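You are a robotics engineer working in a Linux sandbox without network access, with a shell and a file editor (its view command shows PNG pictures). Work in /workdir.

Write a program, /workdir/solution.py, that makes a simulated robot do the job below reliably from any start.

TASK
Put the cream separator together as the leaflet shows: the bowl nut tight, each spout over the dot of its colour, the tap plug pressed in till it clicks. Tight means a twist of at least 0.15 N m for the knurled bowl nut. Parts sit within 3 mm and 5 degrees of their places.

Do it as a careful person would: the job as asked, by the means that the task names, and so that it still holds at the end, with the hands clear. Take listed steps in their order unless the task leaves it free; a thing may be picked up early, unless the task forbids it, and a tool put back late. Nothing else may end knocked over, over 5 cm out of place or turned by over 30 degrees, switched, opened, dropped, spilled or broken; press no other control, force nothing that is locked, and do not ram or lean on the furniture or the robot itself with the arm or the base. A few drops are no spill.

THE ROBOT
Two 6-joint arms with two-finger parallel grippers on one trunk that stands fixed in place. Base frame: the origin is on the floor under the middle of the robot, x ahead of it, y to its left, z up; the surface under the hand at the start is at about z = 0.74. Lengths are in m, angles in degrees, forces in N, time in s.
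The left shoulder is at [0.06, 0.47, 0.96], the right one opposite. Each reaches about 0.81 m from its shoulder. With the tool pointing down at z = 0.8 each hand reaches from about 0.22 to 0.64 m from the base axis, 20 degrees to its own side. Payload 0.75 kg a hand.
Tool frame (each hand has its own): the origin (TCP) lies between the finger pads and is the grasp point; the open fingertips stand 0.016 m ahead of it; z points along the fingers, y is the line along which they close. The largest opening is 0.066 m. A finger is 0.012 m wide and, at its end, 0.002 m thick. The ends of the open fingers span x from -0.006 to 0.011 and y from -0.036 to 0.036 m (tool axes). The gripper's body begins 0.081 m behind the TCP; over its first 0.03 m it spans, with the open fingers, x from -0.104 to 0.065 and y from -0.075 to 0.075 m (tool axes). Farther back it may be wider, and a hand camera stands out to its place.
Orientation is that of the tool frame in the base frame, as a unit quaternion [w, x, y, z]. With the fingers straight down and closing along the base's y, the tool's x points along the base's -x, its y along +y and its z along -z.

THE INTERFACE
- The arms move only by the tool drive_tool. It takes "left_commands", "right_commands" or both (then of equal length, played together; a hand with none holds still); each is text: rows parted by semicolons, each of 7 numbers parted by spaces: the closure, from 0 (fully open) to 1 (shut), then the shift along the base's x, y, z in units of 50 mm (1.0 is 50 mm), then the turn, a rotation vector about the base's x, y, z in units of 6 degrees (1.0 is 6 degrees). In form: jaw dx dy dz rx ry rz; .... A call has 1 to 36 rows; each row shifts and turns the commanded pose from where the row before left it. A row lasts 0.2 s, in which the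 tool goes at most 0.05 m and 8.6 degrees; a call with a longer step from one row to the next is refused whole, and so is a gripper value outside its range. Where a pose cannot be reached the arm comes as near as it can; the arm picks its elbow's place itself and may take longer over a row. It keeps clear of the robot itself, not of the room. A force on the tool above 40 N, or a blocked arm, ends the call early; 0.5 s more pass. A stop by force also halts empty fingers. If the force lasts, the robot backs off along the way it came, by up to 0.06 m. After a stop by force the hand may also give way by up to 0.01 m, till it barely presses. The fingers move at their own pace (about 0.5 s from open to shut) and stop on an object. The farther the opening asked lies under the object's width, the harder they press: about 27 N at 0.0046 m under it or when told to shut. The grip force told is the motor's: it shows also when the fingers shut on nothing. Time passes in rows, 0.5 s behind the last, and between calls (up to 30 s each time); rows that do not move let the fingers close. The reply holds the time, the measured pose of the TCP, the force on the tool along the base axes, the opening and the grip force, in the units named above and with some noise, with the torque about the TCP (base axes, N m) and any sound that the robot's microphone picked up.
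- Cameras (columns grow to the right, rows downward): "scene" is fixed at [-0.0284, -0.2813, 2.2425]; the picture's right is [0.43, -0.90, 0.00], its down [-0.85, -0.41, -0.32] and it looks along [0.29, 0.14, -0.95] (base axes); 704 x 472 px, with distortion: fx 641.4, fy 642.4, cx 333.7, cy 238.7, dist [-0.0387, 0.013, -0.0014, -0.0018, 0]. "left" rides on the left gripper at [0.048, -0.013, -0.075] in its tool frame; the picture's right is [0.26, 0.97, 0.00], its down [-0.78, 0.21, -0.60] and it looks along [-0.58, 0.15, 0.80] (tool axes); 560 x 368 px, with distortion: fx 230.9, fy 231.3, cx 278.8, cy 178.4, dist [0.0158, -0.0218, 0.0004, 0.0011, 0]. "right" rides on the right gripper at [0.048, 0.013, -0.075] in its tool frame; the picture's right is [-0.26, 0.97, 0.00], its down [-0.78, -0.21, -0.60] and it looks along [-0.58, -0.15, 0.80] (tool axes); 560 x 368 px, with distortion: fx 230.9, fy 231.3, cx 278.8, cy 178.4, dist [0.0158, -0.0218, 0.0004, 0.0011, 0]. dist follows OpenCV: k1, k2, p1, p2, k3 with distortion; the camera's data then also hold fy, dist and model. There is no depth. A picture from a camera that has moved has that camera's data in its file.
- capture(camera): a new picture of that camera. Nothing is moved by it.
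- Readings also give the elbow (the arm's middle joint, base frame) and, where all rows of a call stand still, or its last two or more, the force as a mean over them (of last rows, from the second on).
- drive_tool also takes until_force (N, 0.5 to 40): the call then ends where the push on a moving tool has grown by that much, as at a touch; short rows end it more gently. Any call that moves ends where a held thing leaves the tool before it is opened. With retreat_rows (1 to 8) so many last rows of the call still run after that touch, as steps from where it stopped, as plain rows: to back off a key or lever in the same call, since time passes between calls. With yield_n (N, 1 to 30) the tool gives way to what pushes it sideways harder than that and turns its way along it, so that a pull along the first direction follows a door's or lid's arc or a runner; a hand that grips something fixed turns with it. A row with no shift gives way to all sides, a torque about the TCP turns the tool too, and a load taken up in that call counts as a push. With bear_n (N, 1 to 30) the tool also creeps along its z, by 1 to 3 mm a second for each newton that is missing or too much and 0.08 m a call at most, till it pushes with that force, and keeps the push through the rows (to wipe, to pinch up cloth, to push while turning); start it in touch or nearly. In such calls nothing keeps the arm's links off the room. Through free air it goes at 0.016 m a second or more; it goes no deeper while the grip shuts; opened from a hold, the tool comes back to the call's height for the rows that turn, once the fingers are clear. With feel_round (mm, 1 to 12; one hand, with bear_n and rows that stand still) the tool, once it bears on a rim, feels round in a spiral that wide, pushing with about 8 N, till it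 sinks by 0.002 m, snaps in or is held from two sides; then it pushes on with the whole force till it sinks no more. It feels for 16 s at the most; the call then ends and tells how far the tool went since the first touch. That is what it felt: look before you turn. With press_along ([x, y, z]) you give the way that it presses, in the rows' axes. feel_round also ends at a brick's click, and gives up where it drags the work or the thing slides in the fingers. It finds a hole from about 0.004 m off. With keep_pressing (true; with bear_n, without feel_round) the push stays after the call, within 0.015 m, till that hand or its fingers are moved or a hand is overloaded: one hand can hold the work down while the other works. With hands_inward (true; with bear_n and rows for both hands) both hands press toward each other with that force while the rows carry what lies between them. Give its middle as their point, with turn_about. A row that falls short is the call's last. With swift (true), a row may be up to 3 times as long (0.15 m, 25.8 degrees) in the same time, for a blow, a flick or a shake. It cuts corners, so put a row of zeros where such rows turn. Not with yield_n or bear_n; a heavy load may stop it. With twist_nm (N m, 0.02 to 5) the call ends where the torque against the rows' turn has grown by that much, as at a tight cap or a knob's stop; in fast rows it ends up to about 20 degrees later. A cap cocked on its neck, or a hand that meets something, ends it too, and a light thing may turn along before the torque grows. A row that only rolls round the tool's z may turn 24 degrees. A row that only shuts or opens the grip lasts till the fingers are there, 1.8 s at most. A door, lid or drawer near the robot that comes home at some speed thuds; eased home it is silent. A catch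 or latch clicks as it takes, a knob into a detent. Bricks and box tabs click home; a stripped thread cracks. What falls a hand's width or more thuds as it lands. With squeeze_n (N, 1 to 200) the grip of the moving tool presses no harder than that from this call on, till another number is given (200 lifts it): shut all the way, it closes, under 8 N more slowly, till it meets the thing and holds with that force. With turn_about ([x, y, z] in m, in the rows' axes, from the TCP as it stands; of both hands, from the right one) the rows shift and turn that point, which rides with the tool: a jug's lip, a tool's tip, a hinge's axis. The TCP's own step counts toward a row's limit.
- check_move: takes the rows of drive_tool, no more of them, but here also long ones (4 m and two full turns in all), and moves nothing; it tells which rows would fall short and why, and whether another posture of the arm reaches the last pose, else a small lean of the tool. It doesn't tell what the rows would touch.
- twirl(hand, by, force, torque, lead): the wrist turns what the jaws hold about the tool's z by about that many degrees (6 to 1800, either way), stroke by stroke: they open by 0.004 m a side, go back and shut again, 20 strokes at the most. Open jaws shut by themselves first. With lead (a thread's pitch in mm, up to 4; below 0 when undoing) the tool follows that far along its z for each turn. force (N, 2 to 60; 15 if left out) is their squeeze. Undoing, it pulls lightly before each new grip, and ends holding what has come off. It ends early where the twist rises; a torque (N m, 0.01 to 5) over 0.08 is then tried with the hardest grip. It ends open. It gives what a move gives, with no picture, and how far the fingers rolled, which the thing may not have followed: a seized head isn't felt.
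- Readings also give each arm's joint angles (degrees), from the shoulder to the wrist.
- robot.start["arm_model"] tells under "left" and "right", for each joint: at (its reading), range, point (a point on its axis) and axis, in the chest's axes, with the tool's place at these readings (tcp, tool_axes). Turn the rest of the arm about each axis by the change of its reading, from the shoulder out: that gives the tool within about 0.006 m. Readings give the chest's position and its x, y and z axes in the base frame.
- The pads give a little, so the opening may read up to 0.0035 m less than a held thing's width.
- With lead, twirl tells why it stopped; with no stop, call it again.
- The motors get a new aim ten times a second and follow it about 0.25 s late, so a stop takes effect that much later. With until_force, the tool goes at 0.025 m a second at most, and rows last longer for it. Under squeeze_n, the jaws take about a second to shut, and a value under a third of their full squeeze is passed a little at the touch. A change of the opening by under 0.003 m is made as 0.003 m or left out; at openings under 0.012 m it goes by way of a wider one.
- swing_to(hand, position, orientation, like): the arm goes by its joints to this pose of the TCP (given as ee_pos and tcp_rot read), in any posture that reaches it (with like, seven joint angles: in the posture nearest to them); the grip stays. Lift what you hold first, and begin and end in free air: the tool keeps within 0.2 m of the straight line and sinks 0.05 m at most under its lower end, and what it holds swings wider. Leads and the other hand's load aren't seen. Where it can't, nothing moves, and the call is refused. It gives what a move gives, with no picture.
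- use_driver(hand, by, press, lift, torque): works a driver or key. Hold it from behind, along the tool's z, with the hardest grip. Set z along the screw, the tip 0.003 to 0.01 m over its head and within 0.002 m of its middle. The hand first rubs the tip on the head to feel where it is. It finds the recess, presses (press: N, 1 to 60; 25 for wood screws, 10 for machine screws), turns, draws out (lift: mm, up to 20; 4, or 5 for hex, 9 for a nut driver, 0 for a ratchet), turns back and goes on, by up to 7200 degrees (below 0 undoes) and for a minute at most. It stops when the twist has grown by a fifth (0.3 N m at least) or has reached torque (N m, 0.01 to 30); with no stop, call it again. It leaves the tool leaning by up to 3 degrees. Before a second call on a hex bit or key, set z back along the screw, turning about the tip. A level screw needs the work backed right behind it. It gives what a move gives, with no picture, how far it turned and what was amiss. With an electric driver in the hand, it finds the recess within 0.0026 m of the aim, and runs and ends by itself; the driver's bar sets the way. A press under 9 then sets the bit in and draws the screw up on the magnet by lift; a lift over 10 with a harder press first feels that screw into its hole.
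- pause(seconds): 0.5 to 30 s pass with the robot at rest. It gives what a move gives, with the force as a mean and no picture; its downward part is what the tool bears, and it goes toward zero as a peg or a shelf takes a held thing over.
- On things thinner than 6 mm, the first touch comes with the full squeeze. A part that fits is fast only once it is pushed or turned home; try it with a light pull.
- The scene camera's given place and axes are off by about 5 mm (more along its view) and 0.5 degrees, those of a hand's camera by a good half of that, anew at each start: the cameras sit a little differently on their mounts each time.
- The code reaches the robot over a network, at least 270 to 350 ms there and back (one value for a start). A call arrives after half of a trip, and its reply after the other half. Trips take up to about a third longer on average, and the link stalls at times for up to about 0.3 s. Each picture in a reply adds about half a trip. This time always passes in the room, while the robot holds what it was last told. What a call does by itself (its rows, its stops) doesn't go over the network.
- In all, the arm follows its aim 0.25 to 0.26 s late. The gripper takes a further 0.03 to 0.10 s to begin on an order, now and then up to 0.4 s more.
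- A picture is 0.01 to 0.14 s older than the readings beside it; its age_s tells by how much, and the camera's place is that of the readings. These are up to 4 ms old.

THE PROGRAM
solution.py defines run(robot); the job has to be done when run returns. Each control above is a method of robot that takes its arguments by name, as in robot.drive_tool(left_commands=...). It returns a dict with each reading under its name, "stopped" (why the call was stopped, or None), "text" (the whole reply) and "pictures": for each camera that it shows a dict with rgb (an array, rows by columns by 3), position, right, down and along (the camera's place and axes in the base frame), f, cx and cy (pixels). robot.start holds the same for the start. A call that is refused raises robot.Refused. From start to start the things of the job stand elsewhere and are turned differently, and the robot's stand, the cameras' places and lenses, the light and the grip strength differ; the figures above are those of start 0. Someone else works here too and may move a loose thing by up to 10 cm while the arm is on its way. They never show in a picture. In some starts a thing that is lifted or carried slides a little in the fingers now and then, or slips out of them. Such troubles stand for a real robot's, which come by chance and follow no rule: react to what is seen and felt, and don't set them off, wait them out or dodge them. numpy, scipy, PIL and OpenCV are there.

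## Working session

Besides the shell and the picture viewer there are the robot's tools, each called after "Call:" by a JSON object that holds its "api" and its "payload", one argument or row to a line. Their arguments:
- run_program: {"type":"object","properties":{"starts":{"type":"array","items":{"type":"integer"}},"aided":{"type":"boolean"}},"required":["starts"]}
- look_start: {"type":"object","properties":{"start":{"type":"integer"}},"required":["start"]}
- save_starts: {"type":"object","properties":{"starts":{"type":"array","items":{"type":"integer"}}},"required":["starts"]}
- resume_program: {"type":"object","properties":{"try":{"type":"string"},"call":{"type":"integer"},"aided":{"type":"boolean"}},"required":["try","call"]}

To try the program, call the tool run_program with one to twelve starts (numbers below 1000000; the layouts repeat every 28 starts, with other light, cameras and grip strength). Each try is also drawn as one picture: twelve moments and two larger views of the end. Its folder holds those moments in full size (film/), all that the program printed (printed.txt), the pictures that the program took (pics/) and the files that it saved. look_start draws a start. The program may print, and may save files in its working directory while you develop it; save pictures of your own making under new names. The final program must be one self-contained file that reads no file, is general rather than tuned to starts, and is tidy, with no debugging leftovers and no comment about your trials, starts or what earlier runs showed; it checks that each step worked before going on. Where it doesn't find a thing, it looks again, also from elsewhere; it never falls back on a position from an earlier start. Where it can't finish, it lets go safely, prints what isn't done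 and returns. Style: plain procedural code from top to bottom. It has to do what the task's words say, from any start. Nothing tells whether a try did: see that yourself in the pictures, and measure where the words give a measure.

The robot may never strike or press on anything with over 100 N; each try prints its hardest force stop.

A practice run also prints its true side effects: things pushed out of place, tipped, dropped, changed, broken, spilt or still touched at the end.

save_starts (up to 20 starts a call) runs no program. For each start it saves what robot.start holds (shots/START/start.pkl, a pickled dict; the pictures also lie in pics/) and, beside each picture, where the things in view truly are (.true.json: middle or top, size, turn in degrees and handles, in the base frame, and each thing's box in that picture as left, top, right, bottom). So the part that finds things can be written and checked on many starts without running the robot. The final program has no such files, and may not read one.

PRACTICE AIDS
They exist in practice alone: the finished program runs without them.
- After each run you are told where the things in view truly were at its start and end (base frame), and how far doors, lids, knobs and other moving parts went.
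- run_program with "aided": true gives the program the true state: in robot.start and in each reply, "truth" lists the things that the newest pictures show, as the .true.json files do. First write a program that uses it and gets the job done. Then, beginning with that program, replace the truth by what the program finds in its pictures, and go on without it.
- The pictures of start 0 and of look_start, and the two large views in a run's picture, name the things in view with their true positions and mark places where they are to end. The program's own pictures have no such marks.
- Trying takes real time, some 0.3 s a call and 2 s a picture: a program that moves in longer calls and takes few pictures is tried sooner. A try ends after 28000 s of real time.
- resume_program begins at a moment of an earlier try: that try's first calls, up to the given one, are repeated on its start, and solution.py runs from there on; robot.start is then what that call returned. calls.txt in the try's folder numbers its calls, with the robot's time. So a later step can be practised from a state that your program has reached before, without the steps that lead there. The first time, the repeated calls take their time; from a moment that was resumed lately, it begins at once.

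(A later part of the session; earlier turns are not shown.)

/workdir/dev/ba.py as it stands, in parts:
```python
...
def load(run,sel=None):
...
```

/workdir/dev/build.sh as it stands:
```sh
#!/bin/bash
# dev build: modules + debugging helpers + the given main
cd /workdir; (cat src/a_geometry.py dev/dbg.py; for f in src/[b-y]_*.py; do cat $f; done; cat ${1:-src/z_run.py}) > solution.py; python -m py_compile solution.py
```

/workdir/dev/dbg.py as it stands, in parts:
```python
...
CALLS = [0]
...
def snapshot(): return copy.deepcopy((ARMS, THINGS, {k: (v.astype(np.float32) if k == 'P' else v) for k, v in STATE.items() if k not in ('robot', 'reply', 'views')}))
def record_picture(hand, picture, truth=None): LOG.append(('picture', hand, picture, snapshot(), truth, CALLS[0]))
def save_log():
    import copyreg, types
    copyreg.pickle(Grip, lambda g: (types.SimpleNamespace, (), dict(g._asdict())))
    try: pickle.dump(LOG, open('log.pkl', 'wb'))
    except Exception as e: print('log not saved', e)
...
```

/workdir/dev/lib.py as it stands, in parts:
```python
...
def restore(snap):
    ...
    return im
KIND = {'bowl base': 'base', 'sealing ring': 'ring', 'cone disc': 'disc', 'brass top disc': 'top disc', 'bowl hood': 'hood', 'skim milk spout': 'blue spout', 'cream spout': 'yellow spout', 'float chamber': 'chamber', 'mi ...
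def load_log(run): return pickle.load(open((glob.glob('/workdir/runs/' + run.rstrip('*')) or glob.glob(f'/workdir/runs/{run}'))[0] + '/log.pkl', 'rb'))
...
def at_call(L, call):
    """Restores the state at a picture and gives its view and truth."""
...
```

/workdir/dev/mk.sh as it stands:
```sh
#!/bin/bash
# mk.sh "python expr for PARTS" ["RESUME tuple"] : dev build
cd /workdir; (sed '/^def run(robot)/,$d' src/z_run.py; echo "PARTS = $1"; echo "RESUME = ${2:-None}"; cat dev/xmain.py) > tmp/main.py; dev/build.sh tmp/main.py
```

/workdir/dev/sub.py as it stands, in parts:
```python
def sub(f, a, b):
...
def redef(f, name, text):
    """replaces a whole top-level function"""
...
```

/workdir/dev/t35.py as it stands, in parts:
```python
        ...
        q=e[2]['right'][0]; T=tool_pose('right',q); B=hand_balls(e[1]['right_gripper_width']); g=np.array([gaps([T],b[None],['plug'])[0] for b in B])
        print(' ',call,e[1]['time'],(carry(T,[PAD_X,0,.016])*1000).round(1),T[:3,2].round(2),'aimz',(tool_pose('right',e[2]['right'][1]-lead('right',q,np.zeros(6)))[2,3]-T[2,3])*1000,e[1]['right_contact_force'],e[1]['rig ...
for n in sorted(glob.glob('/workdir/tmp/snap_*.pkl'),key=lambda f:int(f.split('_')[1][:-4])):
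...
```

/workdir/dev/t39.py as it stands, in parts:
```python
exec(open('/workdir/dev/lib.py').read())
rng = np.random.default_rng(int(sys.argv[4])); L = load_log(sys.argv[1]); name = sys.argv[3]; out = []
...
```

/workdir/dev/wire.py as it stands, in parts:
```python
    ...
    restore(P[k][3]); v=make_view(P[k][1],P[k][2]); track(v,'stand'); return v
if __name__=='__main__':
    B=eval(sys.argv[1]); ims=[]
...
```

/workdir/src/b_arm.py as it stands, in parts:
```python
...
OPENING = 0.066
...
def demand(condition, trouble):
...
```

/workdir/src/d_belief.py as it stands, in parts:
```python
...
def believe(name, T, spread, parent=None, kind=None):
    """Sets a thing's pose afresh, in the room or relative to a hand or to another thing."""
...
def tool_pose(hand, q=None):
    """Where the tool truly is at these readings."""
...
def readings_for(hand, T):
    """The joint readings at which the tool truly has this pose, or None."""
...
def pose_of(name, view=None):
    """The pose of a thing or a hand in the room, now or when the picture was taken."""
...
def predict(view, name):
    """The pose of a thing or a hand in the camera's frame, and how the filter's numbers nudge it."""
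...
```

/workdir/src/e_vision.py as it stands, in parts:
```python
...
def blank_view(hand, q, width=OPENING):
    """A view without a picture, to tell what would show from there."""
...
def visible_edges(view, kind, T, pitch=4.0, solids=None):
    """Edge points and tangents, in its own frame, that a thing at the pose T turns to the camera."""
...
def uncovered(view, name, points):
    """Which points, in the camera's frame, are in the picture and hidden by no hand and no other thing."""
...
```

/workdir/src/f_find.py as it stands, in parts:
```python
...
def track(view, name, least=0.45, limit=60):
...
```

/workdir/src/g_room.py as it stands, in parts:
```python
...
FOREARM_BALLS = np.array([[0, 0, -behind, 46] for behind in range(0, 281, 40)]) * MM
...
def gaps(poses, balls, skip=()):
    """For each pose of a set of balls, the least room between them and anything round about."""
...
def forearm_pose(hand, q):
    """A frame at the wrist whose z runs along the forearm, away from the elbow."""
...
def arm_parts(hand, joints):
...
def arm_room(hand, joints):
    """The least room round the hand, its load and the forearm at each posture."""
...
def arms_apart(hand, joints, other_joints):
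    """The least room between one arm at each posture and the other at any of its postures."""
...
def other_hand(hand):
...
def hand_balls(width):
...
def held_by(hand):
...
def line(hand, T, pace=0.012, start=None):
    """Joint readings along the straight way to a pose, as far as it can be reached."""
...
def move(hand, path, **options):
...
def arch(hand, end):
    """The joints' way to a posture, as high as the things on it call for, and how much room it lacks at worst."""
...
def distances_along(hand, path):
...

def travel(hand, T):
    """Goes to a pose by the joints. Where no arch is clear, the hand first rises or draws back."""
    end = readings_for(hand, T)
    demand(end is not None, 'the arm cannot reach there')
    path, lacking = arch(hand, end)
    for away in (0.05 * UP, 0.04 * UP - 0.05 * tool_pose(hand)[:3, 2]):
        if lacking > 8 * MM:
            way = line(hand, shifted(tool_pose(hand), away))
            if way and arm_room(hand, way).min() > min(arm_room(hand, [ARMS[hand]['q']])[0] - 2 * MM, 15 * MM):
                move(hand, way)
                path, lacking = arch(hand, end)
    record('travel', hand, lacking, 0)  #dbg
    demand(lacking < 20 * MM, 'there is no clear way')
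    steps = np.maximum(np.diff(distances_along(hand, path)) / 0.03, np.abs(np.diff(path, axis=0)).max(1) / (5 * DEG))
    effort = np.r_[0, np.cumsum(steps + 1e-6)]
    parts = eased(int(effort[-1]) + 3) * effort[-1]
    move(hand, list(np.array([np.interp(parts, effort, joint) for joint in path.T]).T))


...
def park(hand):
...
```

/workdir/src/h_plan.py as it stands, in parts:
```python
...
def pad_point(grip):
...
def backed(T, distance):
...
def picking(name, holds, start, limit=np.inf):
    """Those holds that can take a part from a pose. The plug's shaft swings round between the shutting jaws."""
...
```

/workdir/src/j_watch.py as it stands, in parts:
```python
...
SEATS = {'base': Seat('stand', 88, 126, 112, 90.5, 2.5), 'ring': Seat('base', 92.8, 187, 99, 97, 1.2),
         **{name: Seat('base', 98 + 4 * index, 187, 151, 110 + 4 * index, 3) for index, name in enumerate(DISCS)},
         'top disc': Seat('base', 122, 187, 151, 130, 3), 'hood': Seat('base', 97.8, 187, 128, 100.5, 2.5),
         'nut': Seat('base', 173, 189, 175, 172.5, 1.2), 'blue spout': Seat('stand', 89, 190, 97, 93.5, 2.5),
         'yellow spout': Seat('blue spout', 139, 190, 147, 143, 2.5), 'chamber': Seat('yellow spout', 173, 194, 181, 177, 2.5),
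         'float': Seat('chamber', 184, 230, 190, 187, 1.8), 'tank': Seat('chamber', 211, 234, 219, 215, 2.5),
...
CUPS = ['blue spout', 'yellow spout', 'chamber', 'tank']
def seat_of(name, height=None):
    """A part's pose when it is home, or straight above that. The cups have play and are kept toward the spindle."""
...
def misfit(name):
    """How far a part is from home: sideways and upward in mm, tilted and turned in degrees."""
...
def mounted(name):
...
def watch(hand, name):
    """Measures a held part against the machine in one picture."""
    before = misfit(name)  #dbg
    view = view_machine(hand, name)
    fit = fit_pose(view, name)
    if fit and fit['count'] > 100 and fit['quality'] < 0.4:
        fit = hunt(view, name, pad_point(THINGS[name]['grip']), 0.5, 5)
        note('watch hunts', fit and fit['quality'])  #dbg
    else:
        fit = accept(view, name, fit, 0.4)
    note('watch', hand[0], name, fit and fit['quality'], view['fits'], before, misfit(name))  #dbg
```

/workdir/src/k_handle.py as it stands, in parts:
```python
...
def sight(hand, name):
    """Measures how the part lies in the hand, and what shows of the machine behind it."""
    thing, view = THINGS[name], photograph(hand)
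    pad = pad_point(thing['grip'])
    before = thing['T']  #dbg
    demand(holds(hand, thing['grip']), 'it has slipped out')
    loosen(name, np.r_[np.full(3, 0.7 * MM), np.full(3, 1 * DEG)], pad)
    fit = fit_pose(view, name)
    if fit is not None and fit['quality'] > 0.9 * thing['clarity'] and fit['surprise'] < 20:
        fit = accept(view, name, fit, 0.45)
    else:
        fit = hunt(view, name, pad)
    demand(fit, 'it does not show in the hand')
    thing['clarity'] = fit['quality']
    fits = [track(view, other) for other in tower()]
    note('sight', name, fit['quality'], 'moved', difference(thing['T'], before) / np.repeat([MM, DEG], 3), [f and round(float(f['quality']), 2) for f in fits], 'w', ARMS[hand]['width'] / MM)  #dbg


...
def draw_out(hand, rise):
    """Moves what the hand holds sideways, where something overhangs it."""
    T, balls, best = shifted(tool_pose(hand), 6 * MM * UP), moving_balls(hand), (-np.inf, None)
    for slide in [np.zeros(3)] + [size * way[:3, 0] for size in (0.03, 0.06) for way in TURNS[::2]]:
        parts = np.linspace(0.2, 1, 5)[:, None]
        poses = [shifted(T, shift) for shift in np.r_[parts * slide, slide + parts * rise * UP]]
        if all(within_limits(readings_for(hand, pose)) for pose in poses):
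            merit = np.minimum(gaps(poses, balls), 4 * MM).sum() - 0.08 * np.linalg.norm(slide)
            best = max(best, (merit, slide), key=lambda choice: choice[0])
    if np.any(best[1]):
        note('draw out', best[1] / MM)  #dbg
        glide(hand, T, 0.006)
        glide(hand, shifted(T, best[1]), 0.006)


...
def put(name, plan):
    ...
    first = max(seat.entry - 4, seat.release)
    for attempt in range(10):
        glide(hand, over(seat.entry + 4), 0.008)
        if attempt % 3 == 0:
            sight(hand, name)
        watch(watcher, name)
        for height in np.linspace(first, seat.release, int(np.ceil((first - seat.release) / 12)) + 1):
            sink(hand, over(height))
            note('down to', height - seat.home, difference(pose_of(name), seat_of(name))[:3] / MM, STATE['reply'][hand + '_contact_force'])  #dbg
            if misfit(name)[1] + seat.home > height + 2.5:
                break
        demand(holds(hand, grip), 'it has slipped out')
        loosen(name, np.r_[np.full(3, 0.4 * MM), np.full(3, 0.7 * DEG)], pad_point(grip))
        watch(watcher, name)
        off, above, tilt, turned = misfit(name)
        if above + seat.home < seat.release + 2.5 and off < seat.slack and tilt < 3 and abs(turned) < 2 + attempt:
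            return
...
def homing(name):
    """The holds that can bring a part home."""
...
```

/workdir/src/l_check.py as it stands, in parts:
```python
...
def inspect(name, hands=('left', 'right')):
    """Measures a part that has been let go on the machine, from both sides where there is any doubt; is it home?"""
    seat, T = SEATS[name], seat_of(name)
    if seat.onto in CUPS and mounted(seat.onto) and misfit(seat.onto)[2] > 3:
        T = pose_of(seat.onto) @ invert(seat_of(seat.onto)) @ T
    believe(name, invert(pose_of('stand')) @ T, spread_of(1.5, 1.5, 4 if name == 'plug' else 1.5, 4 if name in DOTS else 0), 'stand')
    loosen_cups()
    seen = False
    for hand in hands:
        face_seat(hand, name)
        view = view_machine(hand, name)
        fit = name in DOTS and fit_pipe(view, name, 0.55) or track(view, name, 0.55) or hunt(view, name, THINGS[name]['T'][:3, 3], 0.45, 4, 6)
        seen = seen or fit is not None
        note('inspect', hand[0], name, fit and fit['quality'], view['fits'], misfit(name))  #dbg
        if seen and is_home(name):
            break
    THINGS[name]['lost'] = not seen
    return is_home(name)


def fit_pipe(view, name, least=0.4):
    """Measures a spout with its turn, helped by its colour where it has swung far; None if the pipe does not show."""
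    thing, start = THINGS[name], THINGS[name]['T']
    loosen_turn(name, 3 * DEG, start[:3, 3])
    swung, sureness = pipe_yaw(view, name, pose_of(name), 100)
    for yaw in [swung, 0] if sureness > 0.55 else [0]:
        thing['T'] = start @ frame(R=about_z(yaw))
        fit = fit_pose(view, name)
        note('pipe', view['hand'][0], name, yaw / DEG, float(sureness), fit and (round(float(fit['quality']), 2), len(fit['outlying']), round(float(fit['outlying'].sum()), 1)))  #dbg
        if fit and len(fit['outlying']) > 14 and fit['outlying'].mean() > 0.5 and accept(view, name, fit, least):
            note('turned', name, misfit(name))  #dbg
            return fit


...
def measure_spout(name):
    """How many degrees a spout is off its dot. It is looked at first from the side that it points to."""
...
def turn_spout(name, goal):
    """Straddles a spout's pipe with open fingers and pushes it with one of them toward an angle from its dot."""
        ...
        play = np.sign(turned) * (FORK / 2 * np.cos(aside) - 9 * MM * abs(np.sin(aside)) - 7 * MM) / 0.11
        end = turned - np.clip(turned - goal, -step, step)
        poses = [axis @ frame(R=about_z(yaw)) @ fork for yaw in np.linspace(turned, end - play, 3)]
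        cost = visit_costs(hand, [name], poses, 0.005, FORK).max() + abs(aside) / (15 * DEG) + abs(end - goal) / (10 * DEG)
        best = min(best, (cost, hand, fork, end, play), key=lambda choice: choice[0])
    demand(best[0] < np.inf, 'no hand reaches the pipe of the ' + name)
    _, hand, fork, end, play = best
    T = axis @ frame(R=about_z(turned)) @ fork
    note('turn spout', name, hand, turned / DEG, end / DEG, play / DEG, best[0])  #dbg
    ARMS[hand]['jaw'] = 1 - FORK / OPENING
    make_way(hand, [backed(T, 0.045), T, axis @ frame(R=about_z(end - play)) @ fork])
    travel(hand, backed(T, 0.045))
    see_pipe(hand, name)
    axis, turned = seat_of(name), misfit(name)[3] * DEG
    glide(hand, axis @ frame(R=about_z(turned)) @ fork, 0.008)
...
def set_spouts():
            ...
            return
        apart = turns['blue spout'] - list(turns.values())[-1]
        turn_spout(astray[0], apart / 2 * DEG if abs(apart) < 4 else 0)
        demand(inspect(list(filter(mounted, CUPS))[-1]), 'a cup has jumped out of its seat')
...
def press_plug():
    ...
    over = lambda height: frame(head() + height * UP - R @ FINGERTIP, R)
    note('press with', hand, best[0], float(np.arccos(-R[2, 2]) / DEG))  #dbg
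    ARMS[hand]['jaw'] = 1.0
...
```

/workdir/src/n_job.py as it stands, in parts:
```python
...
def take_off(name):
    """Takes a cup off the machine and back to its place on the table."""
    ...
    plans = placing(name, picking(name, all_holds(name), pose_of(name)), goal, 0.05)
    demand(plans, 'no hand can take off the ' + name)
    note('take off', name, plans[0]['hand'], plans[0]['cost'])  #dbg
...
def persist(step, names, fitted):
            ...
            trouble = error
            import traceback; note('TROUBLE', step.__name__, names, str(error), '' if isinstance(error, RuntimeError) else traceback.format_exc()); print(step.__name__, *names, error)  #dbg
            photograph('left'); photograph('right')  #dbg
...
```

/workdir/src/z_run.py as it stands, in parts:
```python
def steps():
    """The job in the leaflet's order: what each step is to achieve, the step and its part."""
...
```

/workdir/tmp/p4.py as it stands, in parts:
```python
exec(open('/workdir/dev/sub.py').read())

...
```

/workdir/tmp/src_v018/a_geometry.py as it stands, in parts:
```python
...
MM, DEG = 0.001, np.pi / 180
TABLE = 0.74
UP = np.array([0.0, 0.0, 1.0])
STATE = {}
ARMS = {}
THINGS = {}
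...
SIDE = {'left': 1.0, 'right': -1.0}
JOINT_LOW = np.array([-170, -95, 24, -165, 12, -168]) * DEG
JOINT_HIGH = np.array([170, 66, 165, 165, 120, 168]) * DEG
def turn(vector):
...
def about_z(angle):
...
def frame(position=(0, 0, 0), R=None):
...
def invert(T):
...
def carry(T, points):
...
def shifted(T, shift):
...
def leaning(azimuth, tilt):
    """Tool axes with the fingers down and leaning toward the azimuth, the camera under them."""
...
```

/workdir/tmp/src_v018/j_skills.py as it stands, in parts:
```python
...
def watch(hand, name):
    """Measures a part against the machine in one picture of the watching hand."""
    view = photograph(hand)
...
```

```bash
cd /workdir && cat > tmp/p5.py <<'E'
exec(open('/workdir/dev/sub.py').read())
sub('j', "fit = hunt(view, name, pad_point(THINGS[name]['grip']), 0.5, 5)", "fit = hunt(view, name, THINGS[name]['T'][:3, 3], 0.5, 5)")
sub('j', "Measures a held part against", "Measures a part against")
sub('l', '''    seat, T = SEATS[name], seat_of(name)
    if seat.onto in CUPS and mounted(seat.onto) and misfit(seat.onto)[2] > 3:
        T = pose_of(seat.onto) @ invert(seat_of(seat.onto)) @ T
''', '''    below = pose_of(SEATS[name].onto)
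    T = frame(below[:3, 3], turn(np.cross(pose_of('stand')[:3, 2], below[:3, 2]))) @ frame(-below[:3, 3]) @ seat_of(name)
''')
sub('l', "apart / 2 * DEG if abs(apart) < 4 else 0", "apart / 2 * DEG if abs(apart) < 4 and 'blue spout' in astray else 0")
E
python tmp/p5.py; cat > dev/dry.py <<'E'
# dry.py "n,n" [v] [cups] : the whole job with a perfect arm and stubbed vision
exec(open('/workdir/dev/lib.py').read())
import traceback
OUT = []; NOW = {'step': '', 'width': 0.0, 'worst': {}}
VERB = 'v' in sys.argv
def reply():
    STATE['reply'] = {'stopped': None, 'time': 0, **{h + k: [0, 0, 0] for h in SIDE for k in ('_contact_force', '_wrist_torque')}}
    return dict(STATE['reply'])
def send(hand, aims, **o):
    CALLS[0] += 1
    a = ARMS[hand]; a['width'] = max(OPENING * (1 - a['jaw']), NOW['width'] if held_by(hand) or NOW.get('taking') == hand else 0); return reply()
def follow(hand, path, rest=1, free=True, **o):
    send(hand, []); a = ARMS[hand]
    skip = [NOW.get('name')] + (['hood', 'nut'] if 'tight' in NOW['step'] else [])
    room = min(gaps([tool_pose(hand, q) for q in path], hand_balls(a['width']), skip).min(), gaps([forearm_pose(hand, q) for q in path], FOREARM_BALLS).min())
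    gap = arms_apart(hand, path, [ARMS[other_hand(hand)]['q']]).min()
    caller = [f.name for f in traceback.extract_stack() if f.name not in ('follow', 'move', 'glide', 'send')][-2:]
    if room < -1.5 * MM or gap < (0 if 'tight' in NOW['step'] else 8 * MM): OUT.append('%s: %s %s room %.0f apart %.0f' % (NOW['step'], hand[0], '>'.join(caller), room / MM, gap / MM))
    a['q'] = path[-1].copy(); a['aim'] = path[-1].copy(); return reply()
def photograph(hand): CALLS[0] += 1; return blank_view(hand, ARMS[hand]['q'], ARMS[hand]['width'])
def fit_pose(view, name, edges=None, limit=60):
    T = predict(view, name)[0]
    if T[2, 3] < -0.1: return None
    p = visible_edges(view, THINGS[name]['kind'], T)[0]; free = uncovered(view, name, carry(T, p)); p = p[free]
    if len(p) < 12: return None
    return {'T': T, 'prior': T, 'quality': 0.8, 'surprise': 0, 'shown': free.mean(), 'count': len(p), 'outlying': np.ones((np.hypot(p[:, 0], p[:, 1]) > 0.065).sum())}
def absorb(*a): pass
def hunt(view, name, *a): return track(view, name)
def track_neighbours(*a): pass
def view_machine(hand, skip=None): return dict(photograph(hand), fits=[])
def track_lying_plug(view): return track(view, 'plug')
def pipe_yaw(*a): return 0.0, 0.8
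def record(*a): pass
def search(name, views=()): OUT.append(NOW['step'] + ': SEARCH ' + name); THINGS[name]['lost'] = False; return True
def note(*w):
    text = ' '.join(('%.1f' % x if isinstance(x, float) else str(np.round(x)) if isinstance(x, np.ndarray) else str(x)) for x in w)
    if VERB and w[0] in ('plan', 'relay', 'post', 'strokes', 'press with', 'take off', 'turn spout', 'draw out', 'push'): print('   ', text[:150])
    if w[0] == 'no post' or w[0] == 'watch' and w[3] is None and not NOW['worst'].get((NOW['step'], 'w')): OUT.append(NOW['step'] + ': ' + text[:20]); NOW['worst'][NOW['step'], 'w'] = 1
    if w[0] == 'plan' and w[4] > 7 or w[0] == 'press with' and w[2] > 7: OUT.append(text[:60])
    if w[0] == 'relay': OUT.append('relay %s %.1f>%.1f' % (w[1], w[5], w[6][0]))
def press(hand, q, point, force, shift):
    STATE['heard'] += 'snap' if 'plug' in NOW['step'] and force > 6 else ''; return reply()
_take, _stroke, _seek = take, stroke_nut, seek_pipe
def take(name, plan):
    NOW.update(name=name, width=plan['grip'].width * MM, taking=plan['hand'])
    try: _take(name, plan)
    finally: NOW['taking'] = None
def stroke_nut(hand, grip, stroke):
    THINGS['nut']['T'] = frame([0, 0, 0.164]); NOW.update(width=0.028, taking=hand); _stroke(hand, grip, stroke); NOW['taking'] = None; return True
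def seek_pipe(hands, name):
    ok = _seek(hands, name)
    if not ok: OUT.append(NOW['step'] + ': pipe unseen')
    return ok
def extra_turns():
    for name, angle in ('blue spout', 20), ('blue spout', -20), ('yellow spout', 15), ('yellow spout', -15):
        NOW.update(step='turn %s %d' % (name[0], angle), name=name)
        THINGS[name]['T'] = invert(pose_of('stand')) @ seat_of(name) @ frame(R=about_z(angle * DEG))
        try: measure_spout(name); turn_spout(name, 0)
        except RuntimeError as e: OUT.append('%s: FAIL %s' % (NOW['step'], e))
        THINGS[name]['T'] = invert(pose_of('stand')) @ seat_of(name)
def extra_mend():
    for name in CUPS[:0:-1]: NOW['step'] = 'off ' + name; take_off(name)
def dry(n):
    restore(pickle.load(open('/workdir/tmp/snap_%d.pkl' % n, 'rb'))); STATE['heard'] = ''; OUT.clear(); CALLS[0] = 0; NOW['worst'] = {}; t = time.time()
    for a in ARMS.values(): a.update(borne=0, squeeze=0.0, jaw=0.0, width=OPENING, aim=a['q'].copy())
    for th in THINGS.values(): th.pop('origin', None)
    reply()
    if 'cups' in sys.argv:
        for name in list(SEATS)[:11]:
            if name in ('base', 'hood', 'nut'): believe(name, invert(pose_of('stand')) @ seat_of(name), np.zeros(6), 'stand')
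            else: del THINGS[name]
    todo = list(steps())[12 if 'cups' in sys.argv else 0:] + ([('turns', extra_turns, ()), ('mend', extra_mend, ())] if 'x' in sys.argv else [])
    for aim, step, names in todo:
        NOW.update(step=aim.replace('fit the ', '').replace(' the', '')[:12], name=names[0] if names else 'plug')
        if VERB: print(aim)
        try: step(*names)
        except RuntimeError as e:
            OUT.append('%s: FAIL %s in %s' % (NOW['step'], e, '>'.join(f.name for f in traceback.extract_tb(e.__traceback__)[1:-1])))
            pickle.dump(snapshot(), open('/workdir/tmp/fail_%d.pkl' % n, 'wb'))
            if not names: continue
            believe(names[0], invert(pose_of('stand')) @ seat_of(names[0]), np.zeros(6), 'stand')
            THINGS[names[0]].setdefault('origin', frame([0.3, -0.45, TABLE]))
            for h in SIDE: ARMS[h].update(q=readings_for(h, frame([0.36, 0.45 * SIDE[h], 1.03], leaning(0, 10 * DEG))), jaw=0.0)
    print(n, '(%d calls %.0fs)' % (CALLS[0], time.time() - t), ' | '.join(dict.fromkeys(OUT)), flush=True)
if __name__ == '__main__':
    for n in sys.argv[1].split(','): dry(int(n))
E
sed -i 's/^def save_log():/def _grip():\n    import copyreg, types\n    copyreg.pickle(Grip, lambda g: (types.SimpleNamespace, (), dict(g._asdict())))\ndef save_log():/' dev/dbg.py; sed -i "s/^import traceback$/import traceback; _grip()/" dev/dry.py
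export OMP_NUM_THREADS=1; (python dev/dry.py 27,24 cups x & python dev/dry.py 10,2 cups x; wait) 2>&1 | tail -20
```

```text
10 (248 calls 43s) relay plug 3.8>1.0 | press in plu: FAIL the plug does not click in press_plug
27 (255 calls 51s) relay plug 3.3>0.9 | blue spout: watch l blue spout N | blue spout: no post left | yellow spout: watch l yellow spout | relay float 0.9>1.2 | press in plu: FAIL the plug does not click in press_plug
2 (227 calls 32s) press in plu: FAIL the plug does not click in press_plug
24 (245 calls 46s) relay plug 7.0>1.0 | bring plug w: r take>take room -2 apart 569 | bring plug w: r take>take room -4 apart 553 | press in plu: FAIL the plug does not click in press_plug
```

```bash
cd /workdir && sed -i "s/if 'plug' in NOW\['step'\] and force/if 'press' in NOW['step'] and force/" dev/dry.py && export OMP_NUM_THREADS=1 && (python dev/dry.py 0,2,3,4,5,6,7,8,9,10,11,12 x > tmp/dry_a.txt 2>&1 & python dev/dry.py 13,14,15,16,17,18,19,23,24,25,26,27 x > tmp/dry_b.txt 2>&1 &) ; cat > dev/t40.py <<'E'
exec(open('/workdir/dev/lib.py').read())
L = load_log('023_start10')
print([(round(e[2] / MM), e[1]) for e in L if e[0] == 'travel'][-8:])
at_call(L, 199)
for h in SIDE: print(h, ARMS[h]['q'] / DEG, tool_pose(h)[:3, 3], ARMS[h]['width'], ARMS[h]['jaw'])
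print('plug', pose_of('plug')[:3, 2:].T, 'stand', pose_of('stand')[:3, 3])
plan = picking('plug', homing('plug'), pose_of('plug'))[0]; T = backed(pose_of('plug') @ plan['pick'], 0.055)
end = readings_for('right', T); print(end / DEG, T[:3, 3])
path, lack = arch('right', end); print(lack, (arm_room('right', path) / MM).round(), (arms_apart('right', path, [ARMS['left']['q']]) / MM).round(), sep='\n')
print([(gaps(*p) / MM).round() for p in arm_parts('right', path[::4])])
E
python dev/t40.py
```

```text
[(37, 'right'), (39, 'right'), (42, 'right'), (42, 'right'), (42, 'right'), (42, 'right'), (-217, 'right'), (-119, 'left')]Traceback (most recent call last):
  File "/workdir/dev/t40.py", line 4, in <module>
    at_call(L, 199)
    ~~~~~~~^^^^^^^^
  File "<string>", line 44, in at_call
IndexError: list index out of range
```

```bash
cd /workdir && sed -i 's/at_call(L, 199)/at_call(L, [e[5] for e in L if e[0] == "picture" and e[5] > 200][0])/' dev/t40.py && OMP_NUM_THREADS=1 python dev/t40.py
```

```text
[(37, 'right'), (39, 'right'), (42, 'right'), (42, 'right'), (42, 'right'), (42, 'right'), (-217, 'right'), (-119, 'left')]
left [-59.4111  21.6636  86.3099   0.1808  49.3493   0.9167] [0.3283 0.0023 0.9454] 0.0657 0.0
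right [ 47.385  -10.9292  63.8956  -1.3089  99.6549   6.    ] [ 0.29   -0.2344  1.2671] 0.04 0.3939393939393939
plug [[-0.4982  0.8629  0.0849]
 [ 0.5104 -0.4354  0.7463]] stand [ 0.4083 -0.1064  0.74  ]
[ 35.9474  31.0067 106.0883 -45.0845  54.2934 -50.7383] [ 0.4543 -0.3382  0.8029]
0.038999999791383744
[397. 397. 396. 394. 390. 387. 383. 379. 375. 372. 369. 366. 365. 364. 363. 363. 364. 365. 367. 369. 372. 374. 377. 380. 382. 384. 385. 370. 354. 330. 307. 283. 253. 220.  -5. -14.  -9.  12.  -1.
  -3.   8.]
[232. 263. 292. 317. 338. 357. 372. 384. 394. 401. 406. 409. 410. 408. 405. 401. 395. 388. 380. 371. 361. 350. 334. 319. 303. 280. 254. 228. 204. 181. 161. 146. 135. 131. 132. 141. 143. 141. 144.
 153. 164.]
[array([423., 487., 512., 513., 497., 464., 414., 354., 253.,  -9.,  37.]), array([397., 390., 375., 365., 364., 372., 382., 387., 353., 234.,   8.])]
```

```bash
cd /workdir && cat > tmp/p6.py <<'E'
exec(open('/workdir/dev/sub.py').read())
redef('g', 'arch', '''def bent_way(hand, end, bends):
    """The joints' way to a posture, bent near its start and near its end, and how much room it lacks at worst."""
    start, t = ARMS[hand]['q'], np.linspace(0, 1, 41)[:, None]
    path = start + (end - start) * t * t * (3 - 2 * t) + 3 * t * (1 - t) * ((1 - t) * bends[0] + t * bends[1])
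    if (path < np.min([JOINT_LOW, start, end], 0) - DEG).any() or (path > np.max([JOINT_HIGH, start, end], 0) + DEG).any():
        return path, np.inf, bends
    gone = distances_along(hand, path)
    room = np.minimum(arm_room(hand, path), arms_apart(hand, path, [ARMS[other_hand(hand)]['q']]))
    wanted = np.minimum(np.minimum(room[0] + 0.25 * gone, room[-1] + 0.25 * (gone[-1] - gone)) - 4 * MM, 25 * MM)
    return path, (wanted - room).max(), bends


def arch(hand, end, trials=0):
    """A way to a posture that arches as high as the things on it call for; where that fails, other bends are tried."""
    best, chance = (None, np.inf, None), np.random.default_rng(0)
    for lift in np.array([0, 5, 10, 16, 24, 34, 46, 60]) * DEG:
        if best[1] > 0:
            best = min(best, bent_way(hand, end, np.array([[0, -lift, 0, 0, 0, 0]] * 2)), key=lambda way: way[1])
    for _ in range(trials):
        if best[1] > 3 * MM:
            bends = 0.9 * best[2] + chance.normal(size=(2, 6)) * chance.uniform(2, 12) * DEG
            best = min(best, bent_way(hand, end, bends), key=lambda way: way[1])
    return best[:2]
''')
sub('g', '''    """Goes to a pose by the joints. Where no arch is clear, the hand first rises or draws back."""
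    end = readings_for(hand, T)
    demand(end is not None, 'the arm cannot reach there')
    path, lacking = arch(hand, end)
    for away in (0.05 * UP, 0.04 * UP - 0.05 * tool_pose(hand)[:3, 2]):
        if lacking > 8 * MM:
            way = line(hand, shifted(tool_pose(hand), away))
            if way and arm_room(hand, way).min() > min(arm_room(hand, [ARMS[hand]['q']])[0] - 2 * MM, 15 * MM):
                move(hand, way)
                path, lacking = arch(hand, end)
''', '''    """Goes to a pose by the joints. Where no way is clear, the other arm is parked first."""
    end = readings_for(hand, T)
    demand(end is not None, 'the arm cannot reach there')
    path, lacking = arch(hand, end, 300)
    if lacking > 10 * MM and alone:
        park(other_hand(hand), False)
        path, lacking = arch(hand, end, 300)
''')
sub('g', "def travel(hand, T):", "def travel(hand, T):")
E
echo
```

```text
(no output)
```

```bash
cd /workdir && python - <<'E'
s = open('/workdir/tmp/p6.py').read()
s = s.replace('''    if lacking > 10 * MM and alone:
        park(other_hand(hand), False)
        path, lacking = arch(hand, end, 300)
''', '').replace('Goes to a pose by the joints. Where no way is clear, the other arm is parked first.', 'Goes to a pose by the joints.').replace('''sub('g', "def travel(hand, T):", "def travel(hand, T):")''', '')
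open('/workdir/tmp/p6.py', 'w').write(s)
E
python tmp/p6.py; cat >> dev/t40.py <<'E'
t = time.time(); path, lack = arch('right', end, 300); print(lack, time.time() - t, (arm_room('right', path) / MM).round()[-14:])
E
OMP_NUM_THREADS=1 python dev/t40.py | tail -1; sleep 420; cat tmp/dry_a.txt tmp/dry_b.txt | cut -c1-700
```

```text
0.001260580008244059 0.361494779586792 [285. 261. 239. 217. 197. 179. 162. 146. 133. 122. 113.  92.   9.   8.]
Traceback (most recent call last):
  File "/workdir/dev/dry.py", line 86, in <module>
    for n in sys.argv[1].split(','): dry(int(n))
                                     ~~~^^^^^^^^
  File "/workdir/dev/dry.py", line 76, in dry
    try: step(*names)
         ~~~~^^^^^^^^
  File "/workdir/src/m_nut.py", line 96, in tighten
    note(truth_of('nut', 'hood'))  #dbg
         ~~~~~~~~^^^^^^^^^^^^^^^
  File "<string>", line 34, in truth_of
IndexError: list index out of range
Traceback (most recent call last):
  File "/workdir/dev/dry.py", line 86, in <module>
    for n in sys.argv[1].split(','): dry(int(n))
                                     ~~~^^^^^^^^
  File "/workdir/dev/dry.py", line 76, in dry
    try: step(*names)
         ~~~~^^^^^^^^
  File "/workdir/src/m_nut.py", line 96, in tighten
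    note(truth_of('nut', 'hood'))  #dbg
         ~~~~~~~~^^^^^^^^^^^^^^^
  File "<string>", line 34, in truth_of
IndexError: list index out of range
```

```bash
cd /workdir && sed -i 's/^def absorb(\*a): pass/def absorb(*a): pass\ndef truth_of(*a): return ""/' dev/dry.py && dev/mk.sh "['blue spout','yellow spout','chamber','float','tank','plug']" && export OMP_NUM_THREADS=1 && python dev/dry.py 2 x | cut -c1-600; (nice python dev/dry.py 0,3,4,5,6,7,8,9,10,11,12,13,14,15,16,17,18,19,23,24,25,26,27 x > tmp/dry_a.txt 2>&1 &)
```

```text
2 (506 calls 57s) disc 1: l take>travel room -7 apart 98 | blue spout: no post left
```

Call:
{"api": "run_program", "payload": {
  "starts": [1,20,21,22,2,6],
  "aided": true
}}

```text
start 1: the program ran to its end; ended at 501 s after 211 calls; force stops 0; side effects: none; picture: runs/024_start1/film.png
truly, at the start (base frame, m): bowl base middle [0.53, 0.053, 0.783], turned 146.0 degrees; sealing ring middle [0.256, 0.296, 0.76], turned -84.0 degrees; cone disc middle [0.265, 0.206, 0.772], turned -84.0 degrees; cone disc middle [0.274, 0.117, 0.772], turned -84.0 degrees; cone disc middle [0.284, 0.027, 0.772], turned -84.0 degrees; cone disc middle [0.345, 0.305, 0.772], turned -84.0 degrees; cone disc middle [0.354, 0.216, 0.772], turned -84.0 degrees; cone disc middle [0.364, 0.126, 0.772], turned -84.0 degrees; brass top disc middle [0.373, 0.037, 0.777], turned -84.0 degrees; bowl hood middle [0.48, 0.248, 0.773], turned 88.0 degrees; skim milk spout middle [0.396, -0.235, 0.769], turned 70.0 degrees; cream spout middle [0.253, -0.447, 0.761], turned -93.0 degrees; float chamber middle [0.602, -0.242, 0.763], turned -67.0 degrees; milk float middle [0.559, 0.395, 0.753], turned 74.0 degrees; milk tank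 middle [0.589, -0.454, 0.78], turned -92.0 degrees; knurled bowl nut middle [0.583, 0.31, 0.746], turned 8.0 degrees
truly, at the end (base frame, m): bowl base middle [0.53, 0.053, 0.783], turned 146.0 degrees; sealing ring middle [0.256, 0.296, 0.76], turned -84.0 degrees; cone disc middle [0.265, 0.206, 0.772], turned -84.0 degrees; cone disc middle [0.274, 0.117, 0.772], turned -84.0 degrees; cone disc middle [0.284, 0.027, 0.772], turned -84.0 degrees; cone disc middle [0.345, 0.305, 0.772], turned -84.0 degrees; cone disc middle [0.354, 0.216, 0.772], turned -84.0 degrees; cone disc middle [0.364, 0.126, 0.772], turned -84.0 degrees; brass top disc middle [0.373, 0.037, 0.777], turned -84.0 degrees; bowl hood middle [0.48, 0.248, 0.773], turned 88.0 degrees; skim milk spout middle [0.388, -0.074, 0.858], turned 123.0 degrees; cream spout middle [0.388, -0.127, 0.9], turned -125.0 degrees; float chamber middle [0.407, -0.1, 0.936], turned -28.0 degrees; milk tank middle [0.407, -0.1, 0.991], turned -35.0 degrees; knurled bowl nut middle [0.583, 0.31, 0.746], turned 8.0 degrees; tap plug middle [0.407, -0.1, 1.004], turned -125.0 degrees

start 20: the program ran to its end; ended at 209 s after 96 calls; force stops 0; side effects: none; picture: runs/024_start20/film.png
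truly, at the start (base frame, m): sealing ring middle [0.333, 0.453, 0.76], turned -95.0 degrees; cone disc middle [0.325, 0.364, 0.772], turned -95.0 degrees; cone disc middle [0.316, 0.274, 0.772], turned -95.0 degrees; cone disc middle [0.308, 0.185, 0.772], turned -95.0 degrees; cone disc middle [0.423, 0.445, 0.772], turned -95.0 degrees; cone disc middle [0.414, 0.355, 0.772], turned -95.0 degrees; cone disc middle [0.406, 0.266, 0.772], turned -95.0 degrees; brass top disc middle [0.397, 0.176, 0.777], turned -95.0 degrees; bowl hood middle [0.53, 0.304, 0.773], turned 114.0 degrees; skim milk spout middle [0.381, -0.168, 0.769], turned -15.0 degrees; cream spout middle [0.41, -0.377, 0.761], turned -93.0 degrees; float chamber middle [0.615, -0.21, 0.763], turned 144.0 degrees; milk float middle [0.548, 0.403, 0.753], turned -93.0 degrees; milk tank middle [0.594, -0.428, 0.78], turned -32.0 degrees; knurled bowl nut middle [0.611, 0.448, 0.746], turned 121.0 degrees; tap stand middle [0.31, 0.0, 0.75], turned -90.0 degrees
truly, at the end (base frame, m): bowl base middle [0.585, 0.177, 0.783], turned 96.0 degrees; sealing ring middle [0.333, 0.453, 0.76], turned -95.0 degrees; cone disc middle [0.325, 0.364, 0.772], turned -95.0 degrees; cone disc middle [0.316, 0.274, 0.772], turned -95.0 degrees; cone disc middle [0.308, 0.185, 0.772], turned -95.0 degrees; cone disc middle [0.423, 0.445, 0.772], turned -95.0 degrees; cone disc middle [0.414, 0.355, 0.772], turned -95.0 degrees; cone disc middle [0.406, 0.266, 0.772], turned -95.0 degrees; brass top disc middle [0.397, 0.176, 0.777], turned -95.0 degrees; bowl hood middle [0.53, 0.304, 0.773], turned 114.0 degrees; skim milk spout middle [0.436, 0.026, 0.858], turned 125.0 degrees; cream spout middle [0.41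, -0.377, 0.761], turned -93.0 degrees; float chamber middle [0.615, -0.21, 0.763], turned 144.0 degrees; milk float middle [0.548, 0.403, 0.753], turned -93.0 degrees; milk tank middle [0.594, -0.428, 0.78], turned -32.0 degrees; knurled bowl nut middle [0.611, 0.448, 0.746], turned 121.0 degrees
truly, parts that move: separator crank turns from 0 (shut) to 360 (open) degrees: 0 at the start, 0 to 0 on the way, 0 at the end
lay_out_plug 'foot_top_z'
fit_part yellow spout 'foot_top_z'
fit_part yellow spout 'foot_top_z'
fit_part yellow spout 'foot_top_z'
fit_part yellow spout 'foot_top_z'
fit_part yellow spout 'foot_top_z'
fit_part yellow spout 'foot_top_z'
CRASH KeyError('foot_top_z')
CRASH KeyError('foot_top_z')

start 21: the program ran to its end; ended at 353 s after 155 calls; force stops 0; side effects: sep float is still touched; picture: runs/024_start21/film.png
truly, at the start (base frame, m): bowl base middle [0.569, 0.096, 0.783], turned 4.0 degrees; sealing ring middle [0.335, 0.406, 0.76], turned -90.0 degrees; cone disc middle [0.336, 0.316, 0.772], turned -90.0 degrees; cone disc middle [0.336, 0.226, 0.772], turned -90.0 degrees; cone disc middle [0.336, 0.136, 0.772], turned -90.0 degrees; cone disc middle [0.425, 0.406, 0.772], turned -90.0 degrees; cone disc middle [0.426, 0.316, 0.772], turned -90.0 degrees; cone disc middle [0.426, 0.226, 0.772], turned -90.0 degrees; brass top disc middle [0.426, 0.136, 0.777], turned -90.0 degrees; bowl hood middle [0.555, 0.2, 0.773], turned -12.0 degrees; skim milk spout middle [0.309, -0.233, 0.769], turned -105.0 degrees; cream spout middle [0.265, -0.44, 0.761], turned -86.0 degrees; float chamber middle [0.599, -0.223, 0.763], turned -112.0 degrees; milk float middle [0.578, 0.423, 0.753], turned -120.0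 degrees; milk tank middle [0.503, -0.502, 0.78], turned -82.0 degrees; knurled bowl nut middle [0.562, 0.279, 0.746], turned -137.0 degrees
truly, at the end (base frame, m): bowl base middle [0.569, 0.096, 0.783], turned 4.0 degrees; sealing ring middle [0.335, 0.406, 0.76], turned -90.0 degrees; cone disc middle [0.336, 0.316, 0.772], turned -90.0 degrees; cone disc middle [0.336, 0.226, 0.772], turned -90.0 degrees; cone disc middle [0.336, 0.136, 0.772], turned -90.0 degrees; cone disc middle [0.425, 0.406, 0.772], turned -90.0 degrees; cone disc middle [0.426, 0.316, 0.772], turned -90.0 degrees; cone disc middle [0.426, 0.226, 0.772], turned -90.0 degrees; brass top disc middle [0.426, 0.136, 0.777], turned -90.0 degrees; bowl hood middle [0.555, 0.2, 0.773], turned -12.0 degrees; skim milk spout middle [0.387, -0.024, 0.858], turned 124.0 degrees; cream spout middle [0.386, -0.078, 0.9], turned -126.0 degrees; float chamber middle [0.405, -0.051, 0.936], turned -93.0 degrees; milk float middle [0.406, -0.05, 0.983], turned -120.0 degrees; milk tank middle [0.503, -0.502, 0.78], turned -82.0 degrees; knurled bowl nut middle [0.562, 0.279, 0.746], turned -137.0 degrees
truly, parts that move: separator crank turns from 0 (shut) to 360 (open) degrees: 0 at the start, 0 to 0 on the way, 0 at the end
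fit_part float a part is no longer where it was
fit_part float 'foot_top_z'
fit_part float 'foot_top_z'
fit_part float 'foot_top_z'
fit_part float 'foot_top_z'
fit_part float 'foot_top_z'
CRASH KeyError('foot_top_z')
CRASH KeyError('foot_top_z')

start 22: the program ran to its end; ended at 571 s after 235 calls; force stops 0; side effects: none; picture: runs/024_start22/film.png
truly, at the start (base frame, m): bowl base middle [0.491, 0.075, 0.783], turned -89.0 degrees; sealing ring middle [0.257, 0.311, 0.76], turned -85.0 degrees; cone disc middle [0.264, 0.221, 0.772], turned -85.0 degrees; cone disc middle [0.271, 0.131, 0.772], turned -85.0 degrees; cone disc middle [0.278, 0.041, 0.772], turned -85.0 degrees; cone disc middle [0.347, 0.318, 0.772], turned -85.0 degrees; cone disc middle [0.354, 0.228, 0.772], turned -85.0 degrees; cone disc middle [0.361, 0.138, 0.772], turned -85.0 degrees; brass top disc middle [0.368, 0.049, 0.777], turned -85.0 degrees; bowl hood middle [0.563, 0.196, 0.773], turned -146.0 degrees; skim milk spout middle [0.347, -0.265, 0.769], turned -16.0 degrees; cream spout middle [0.266, -0.466, 0.761], turned -78.0 degrees; float chamber middle [0.593, -0.308, 0.763], turned -85.0 degrees; milk float middle [0.382, 0.442, 0.753], turned 97.0 degrees; milk tank middle [0.511, -0.525, 0.78], turned 42.0 degrees; knurled bowl nut middle [0.48, 0.316, 0.746], turned 110.0 degrees
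truly, at the end (base frame, m): bowl base middle [0.491, 0.075, 0.783], turned -89.0 degrees; sealing ring middle [0.257, 0.311, 0.76], turned -85.0 degrees; cone disc middle [0.264, 0.221, 0.772], turned -85.0 degrees; cone disc middle [0.271, 0.131, 0.772], turned -85.0 degrees; cone disc middle [0.278, 0.041, 0.772], turned -85.0 degrees; cone disc middle [0.347, 0.318, 0.772], turned -85.0 degrees; cone disc middle [0.354, 0.228, 0.772], turned -85.0 degrees; cone disc middle [0.361, 0.138, 0.772], turned -85.0 degrees; brass top disc middle [0.368, 0.049, 0.777], turned -85.0 degrees; bowl hood middle [0.563, 0.196, 0.773], turned -146.0 degrees; skim milk spout middle [0.387, -0.074, 0.858], turned 126.0 degrees; cream spout middle [0.388, -0.126, 0.9], turned -125.0 degrees; float chamber middle [0.406, -0.1, 0.936], turned -48.0 degrees; milk tank middle [0.407, -0.1, 0.991], turned 42.0 degrees; knurled bowl nut middle [0.48, 0.316, 0.746], turned 110.0 degrees; tap plug middle [0.407, -0.1, 1.004], turned -138.0 degrees

start 2: the program ran to its end; ended at 505 s after 218 calls; force stops 0; side effects: none; picture: runs/024_start2/film.png
truly, at the start (base frame, m): bowl base middle [0.6, 0.119, 0.783], turned -73.0 degrees; sealing ring middle [0.286, 0.348, 0.76], turned -83.0 degrees; cone disc middle [0.298, 0.259, 0.772], turned -83.0 degrees; cone disc middle [0.309, 0.17, 0.772], turned -83.0 degrees; cone disc middle [0.32, 0.08, 0.772], turned -83.0 degrees; cone disc middle [0.376, 0.359, 0.772], turned -83.0 degrees; cone disc middle [0.387, 0.27, 0.772], turned -83.0 degrees; cone disc middle [0.398, 0.181, 0.772], turned -83.0 degrees; brass top disc middle [0.41, 0.092, 0.777], turned -83.0 degrees; bowl hood middle [0.553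, 0.427, 0.773], turned -7.0 degrees; skim milk spout middle [0.353, -0.213, 0.769], turned -18.0 degrees; cream spout middle [0.289, -0.394, 0.761], turned -91.0 degrees; float chamber middle [0.692, -0.189, 0.763], turned 146.0 degrees; milk float middle [0.407, 0.471, 0.753], turned -121.0 degrees; milk tank middle [0.557, -0.503, 0.78], turned 143.0 degrees; knurled bowl nut middle [0.582, 0.221, 0.746], turned 167.0 degrees
truly, at the end (base frame, m): bowl base middle [0.6, 0.119, 0.783], turned -73.0 degrees; sealing ring middle [0.286, 0.348, 0.76], turned -83.0 degrees; cone disc middle [0.298, 0.259, 0.772], turned -83.0 degrees; cone disc middle [0.309, 0.17, 0.772], turned -83.0 degrees; cone disc middle [0.32, 0.08, 0.772], turned -83.0 degrees; cone disc middle [0.376, 0.359, 0.772], turned -83.0 degrees; cone disc middle [0.398, 0.181, 0.772], turned -83.0 degrees; brass top disc middle [0.41, 0.092, 0.777], turned -83.0 degrees; bowl hood middle [0.553, 0.427, 0.773], turned -7.0 degrees; skim milk spout middle [0.436, -0.024, 0.858], turned 125.0 degrees; cream spout middle [0.434, -0.076, 0.9], turned -127.0 degrees; float chamber middle [0.453, -0.049, 0.936], turned 167.0 degrees; milk tank middle [0.453, -0.05, 0.991], turned -105.0 degrees; knurled bowl nut middle [0.582, 0.221, 0.746], turned 167.0 degrees; tap plug middle [0.453, -0.05, 1.004], turned -140.0 degrees; draining board middle [0.348, 0.22, 0.763], turned -83.0 degrees
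fit_part float a part is no longer where it was

start 6: the program ran to its end; ended at 476 s after 204 calls; force stops 0; side effects: none; picture: runs/024_start6/film.png
truly, at the start (base frame, m): bowl base middle [0.5, 0.087, 0.783], turned 22.0 degrees; sealing ring middle [0.282, 0.358, 0.76], turned -90.0 degrees; cone disc middle [0.283, 0.268, 0.772], turned -90.0 degrees; cone disc middle [0.284, 0.178, 0.772], turned -90.0 degrees; cone disc middle [0.284, 0.088, 0.772], turned -90.0 degrees; cone disc middle [0.372, 0.359, 0.772], turned -90.0 degrees; cone disc middle [0.373, 0.269, 0.772], turned -90.0 degrees; cone disc middle [0.374, 0.179, 0.772], turned -90.0 degrees; brass top disc middle [0.374, 0.089, 0.777], turned -90.0 degrees; bowl hood middle [0.562, 0.235, 0.773], turned -83.0 degrees; skim milk spout middle [0.356, -0.206, 0.769], turned 5.0 degrees; cream spout middle [0.279, -0.408, 0.761], turned -76.0 degrees; float chamber middle [0.625, -0.203, 0.763], turned 1.0 degrees; milk float middle [0.453, 0.506, 0.753], turned -143.0 degrees; milk tank middle [0.529, -0.426, 0.78], turned -69.0 degrees; knurled bowl nut middle [0.488, 0.221, 0.746], turned 2.0 degrees
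truly, at the end (base frame, m): bowl base middle [0.5, 0.087, 0.783], turned 22.0 degrees; sealing ring middle [0.282, 0.358, 0.76], turned -90.0 degrees; cone disc middle [0.283, 0.268, 0.772], turned -90.0 degrees; cone disc middle [0.284, 0.178, 0.772], turned -90.0 degrees; cone disc middle [0.284, 0.088, 0.772], turned -90.0 degrees; cone disc middle [0.372, 0.359, 0.772], turned -90.0 degrees; cone disc middle [0.373, 0.269, 0.772], turned -90.0 degrees; cone disc middle [0.374, 0.179, 0.772], turned -90.0 degrees; brass top disc middle [0.374, 0.089, 0.777], turned -90.0 degrees; bowl hood middle [0.562, 0.235, 0.773], turned -83.0 degrees; skim milk spout middle [0.386, -0.024, 0.858], turned 125.0 degrees; cream spout middle [0.385, -0.077, 0.9], turned -127.0 degrees; float chamber middle [0.404, -0.052, 0.936], turned 24.0 degrees; milk tank middle [0.404, -0.053, 0.991], turned -84.0 degrees; knurled bowl nut middle [0.488, 0.221, 0.746], turned 2.0 degrees; tap plug middle [0.404, -0.053, 1.004], turned -124.0 degrees
```

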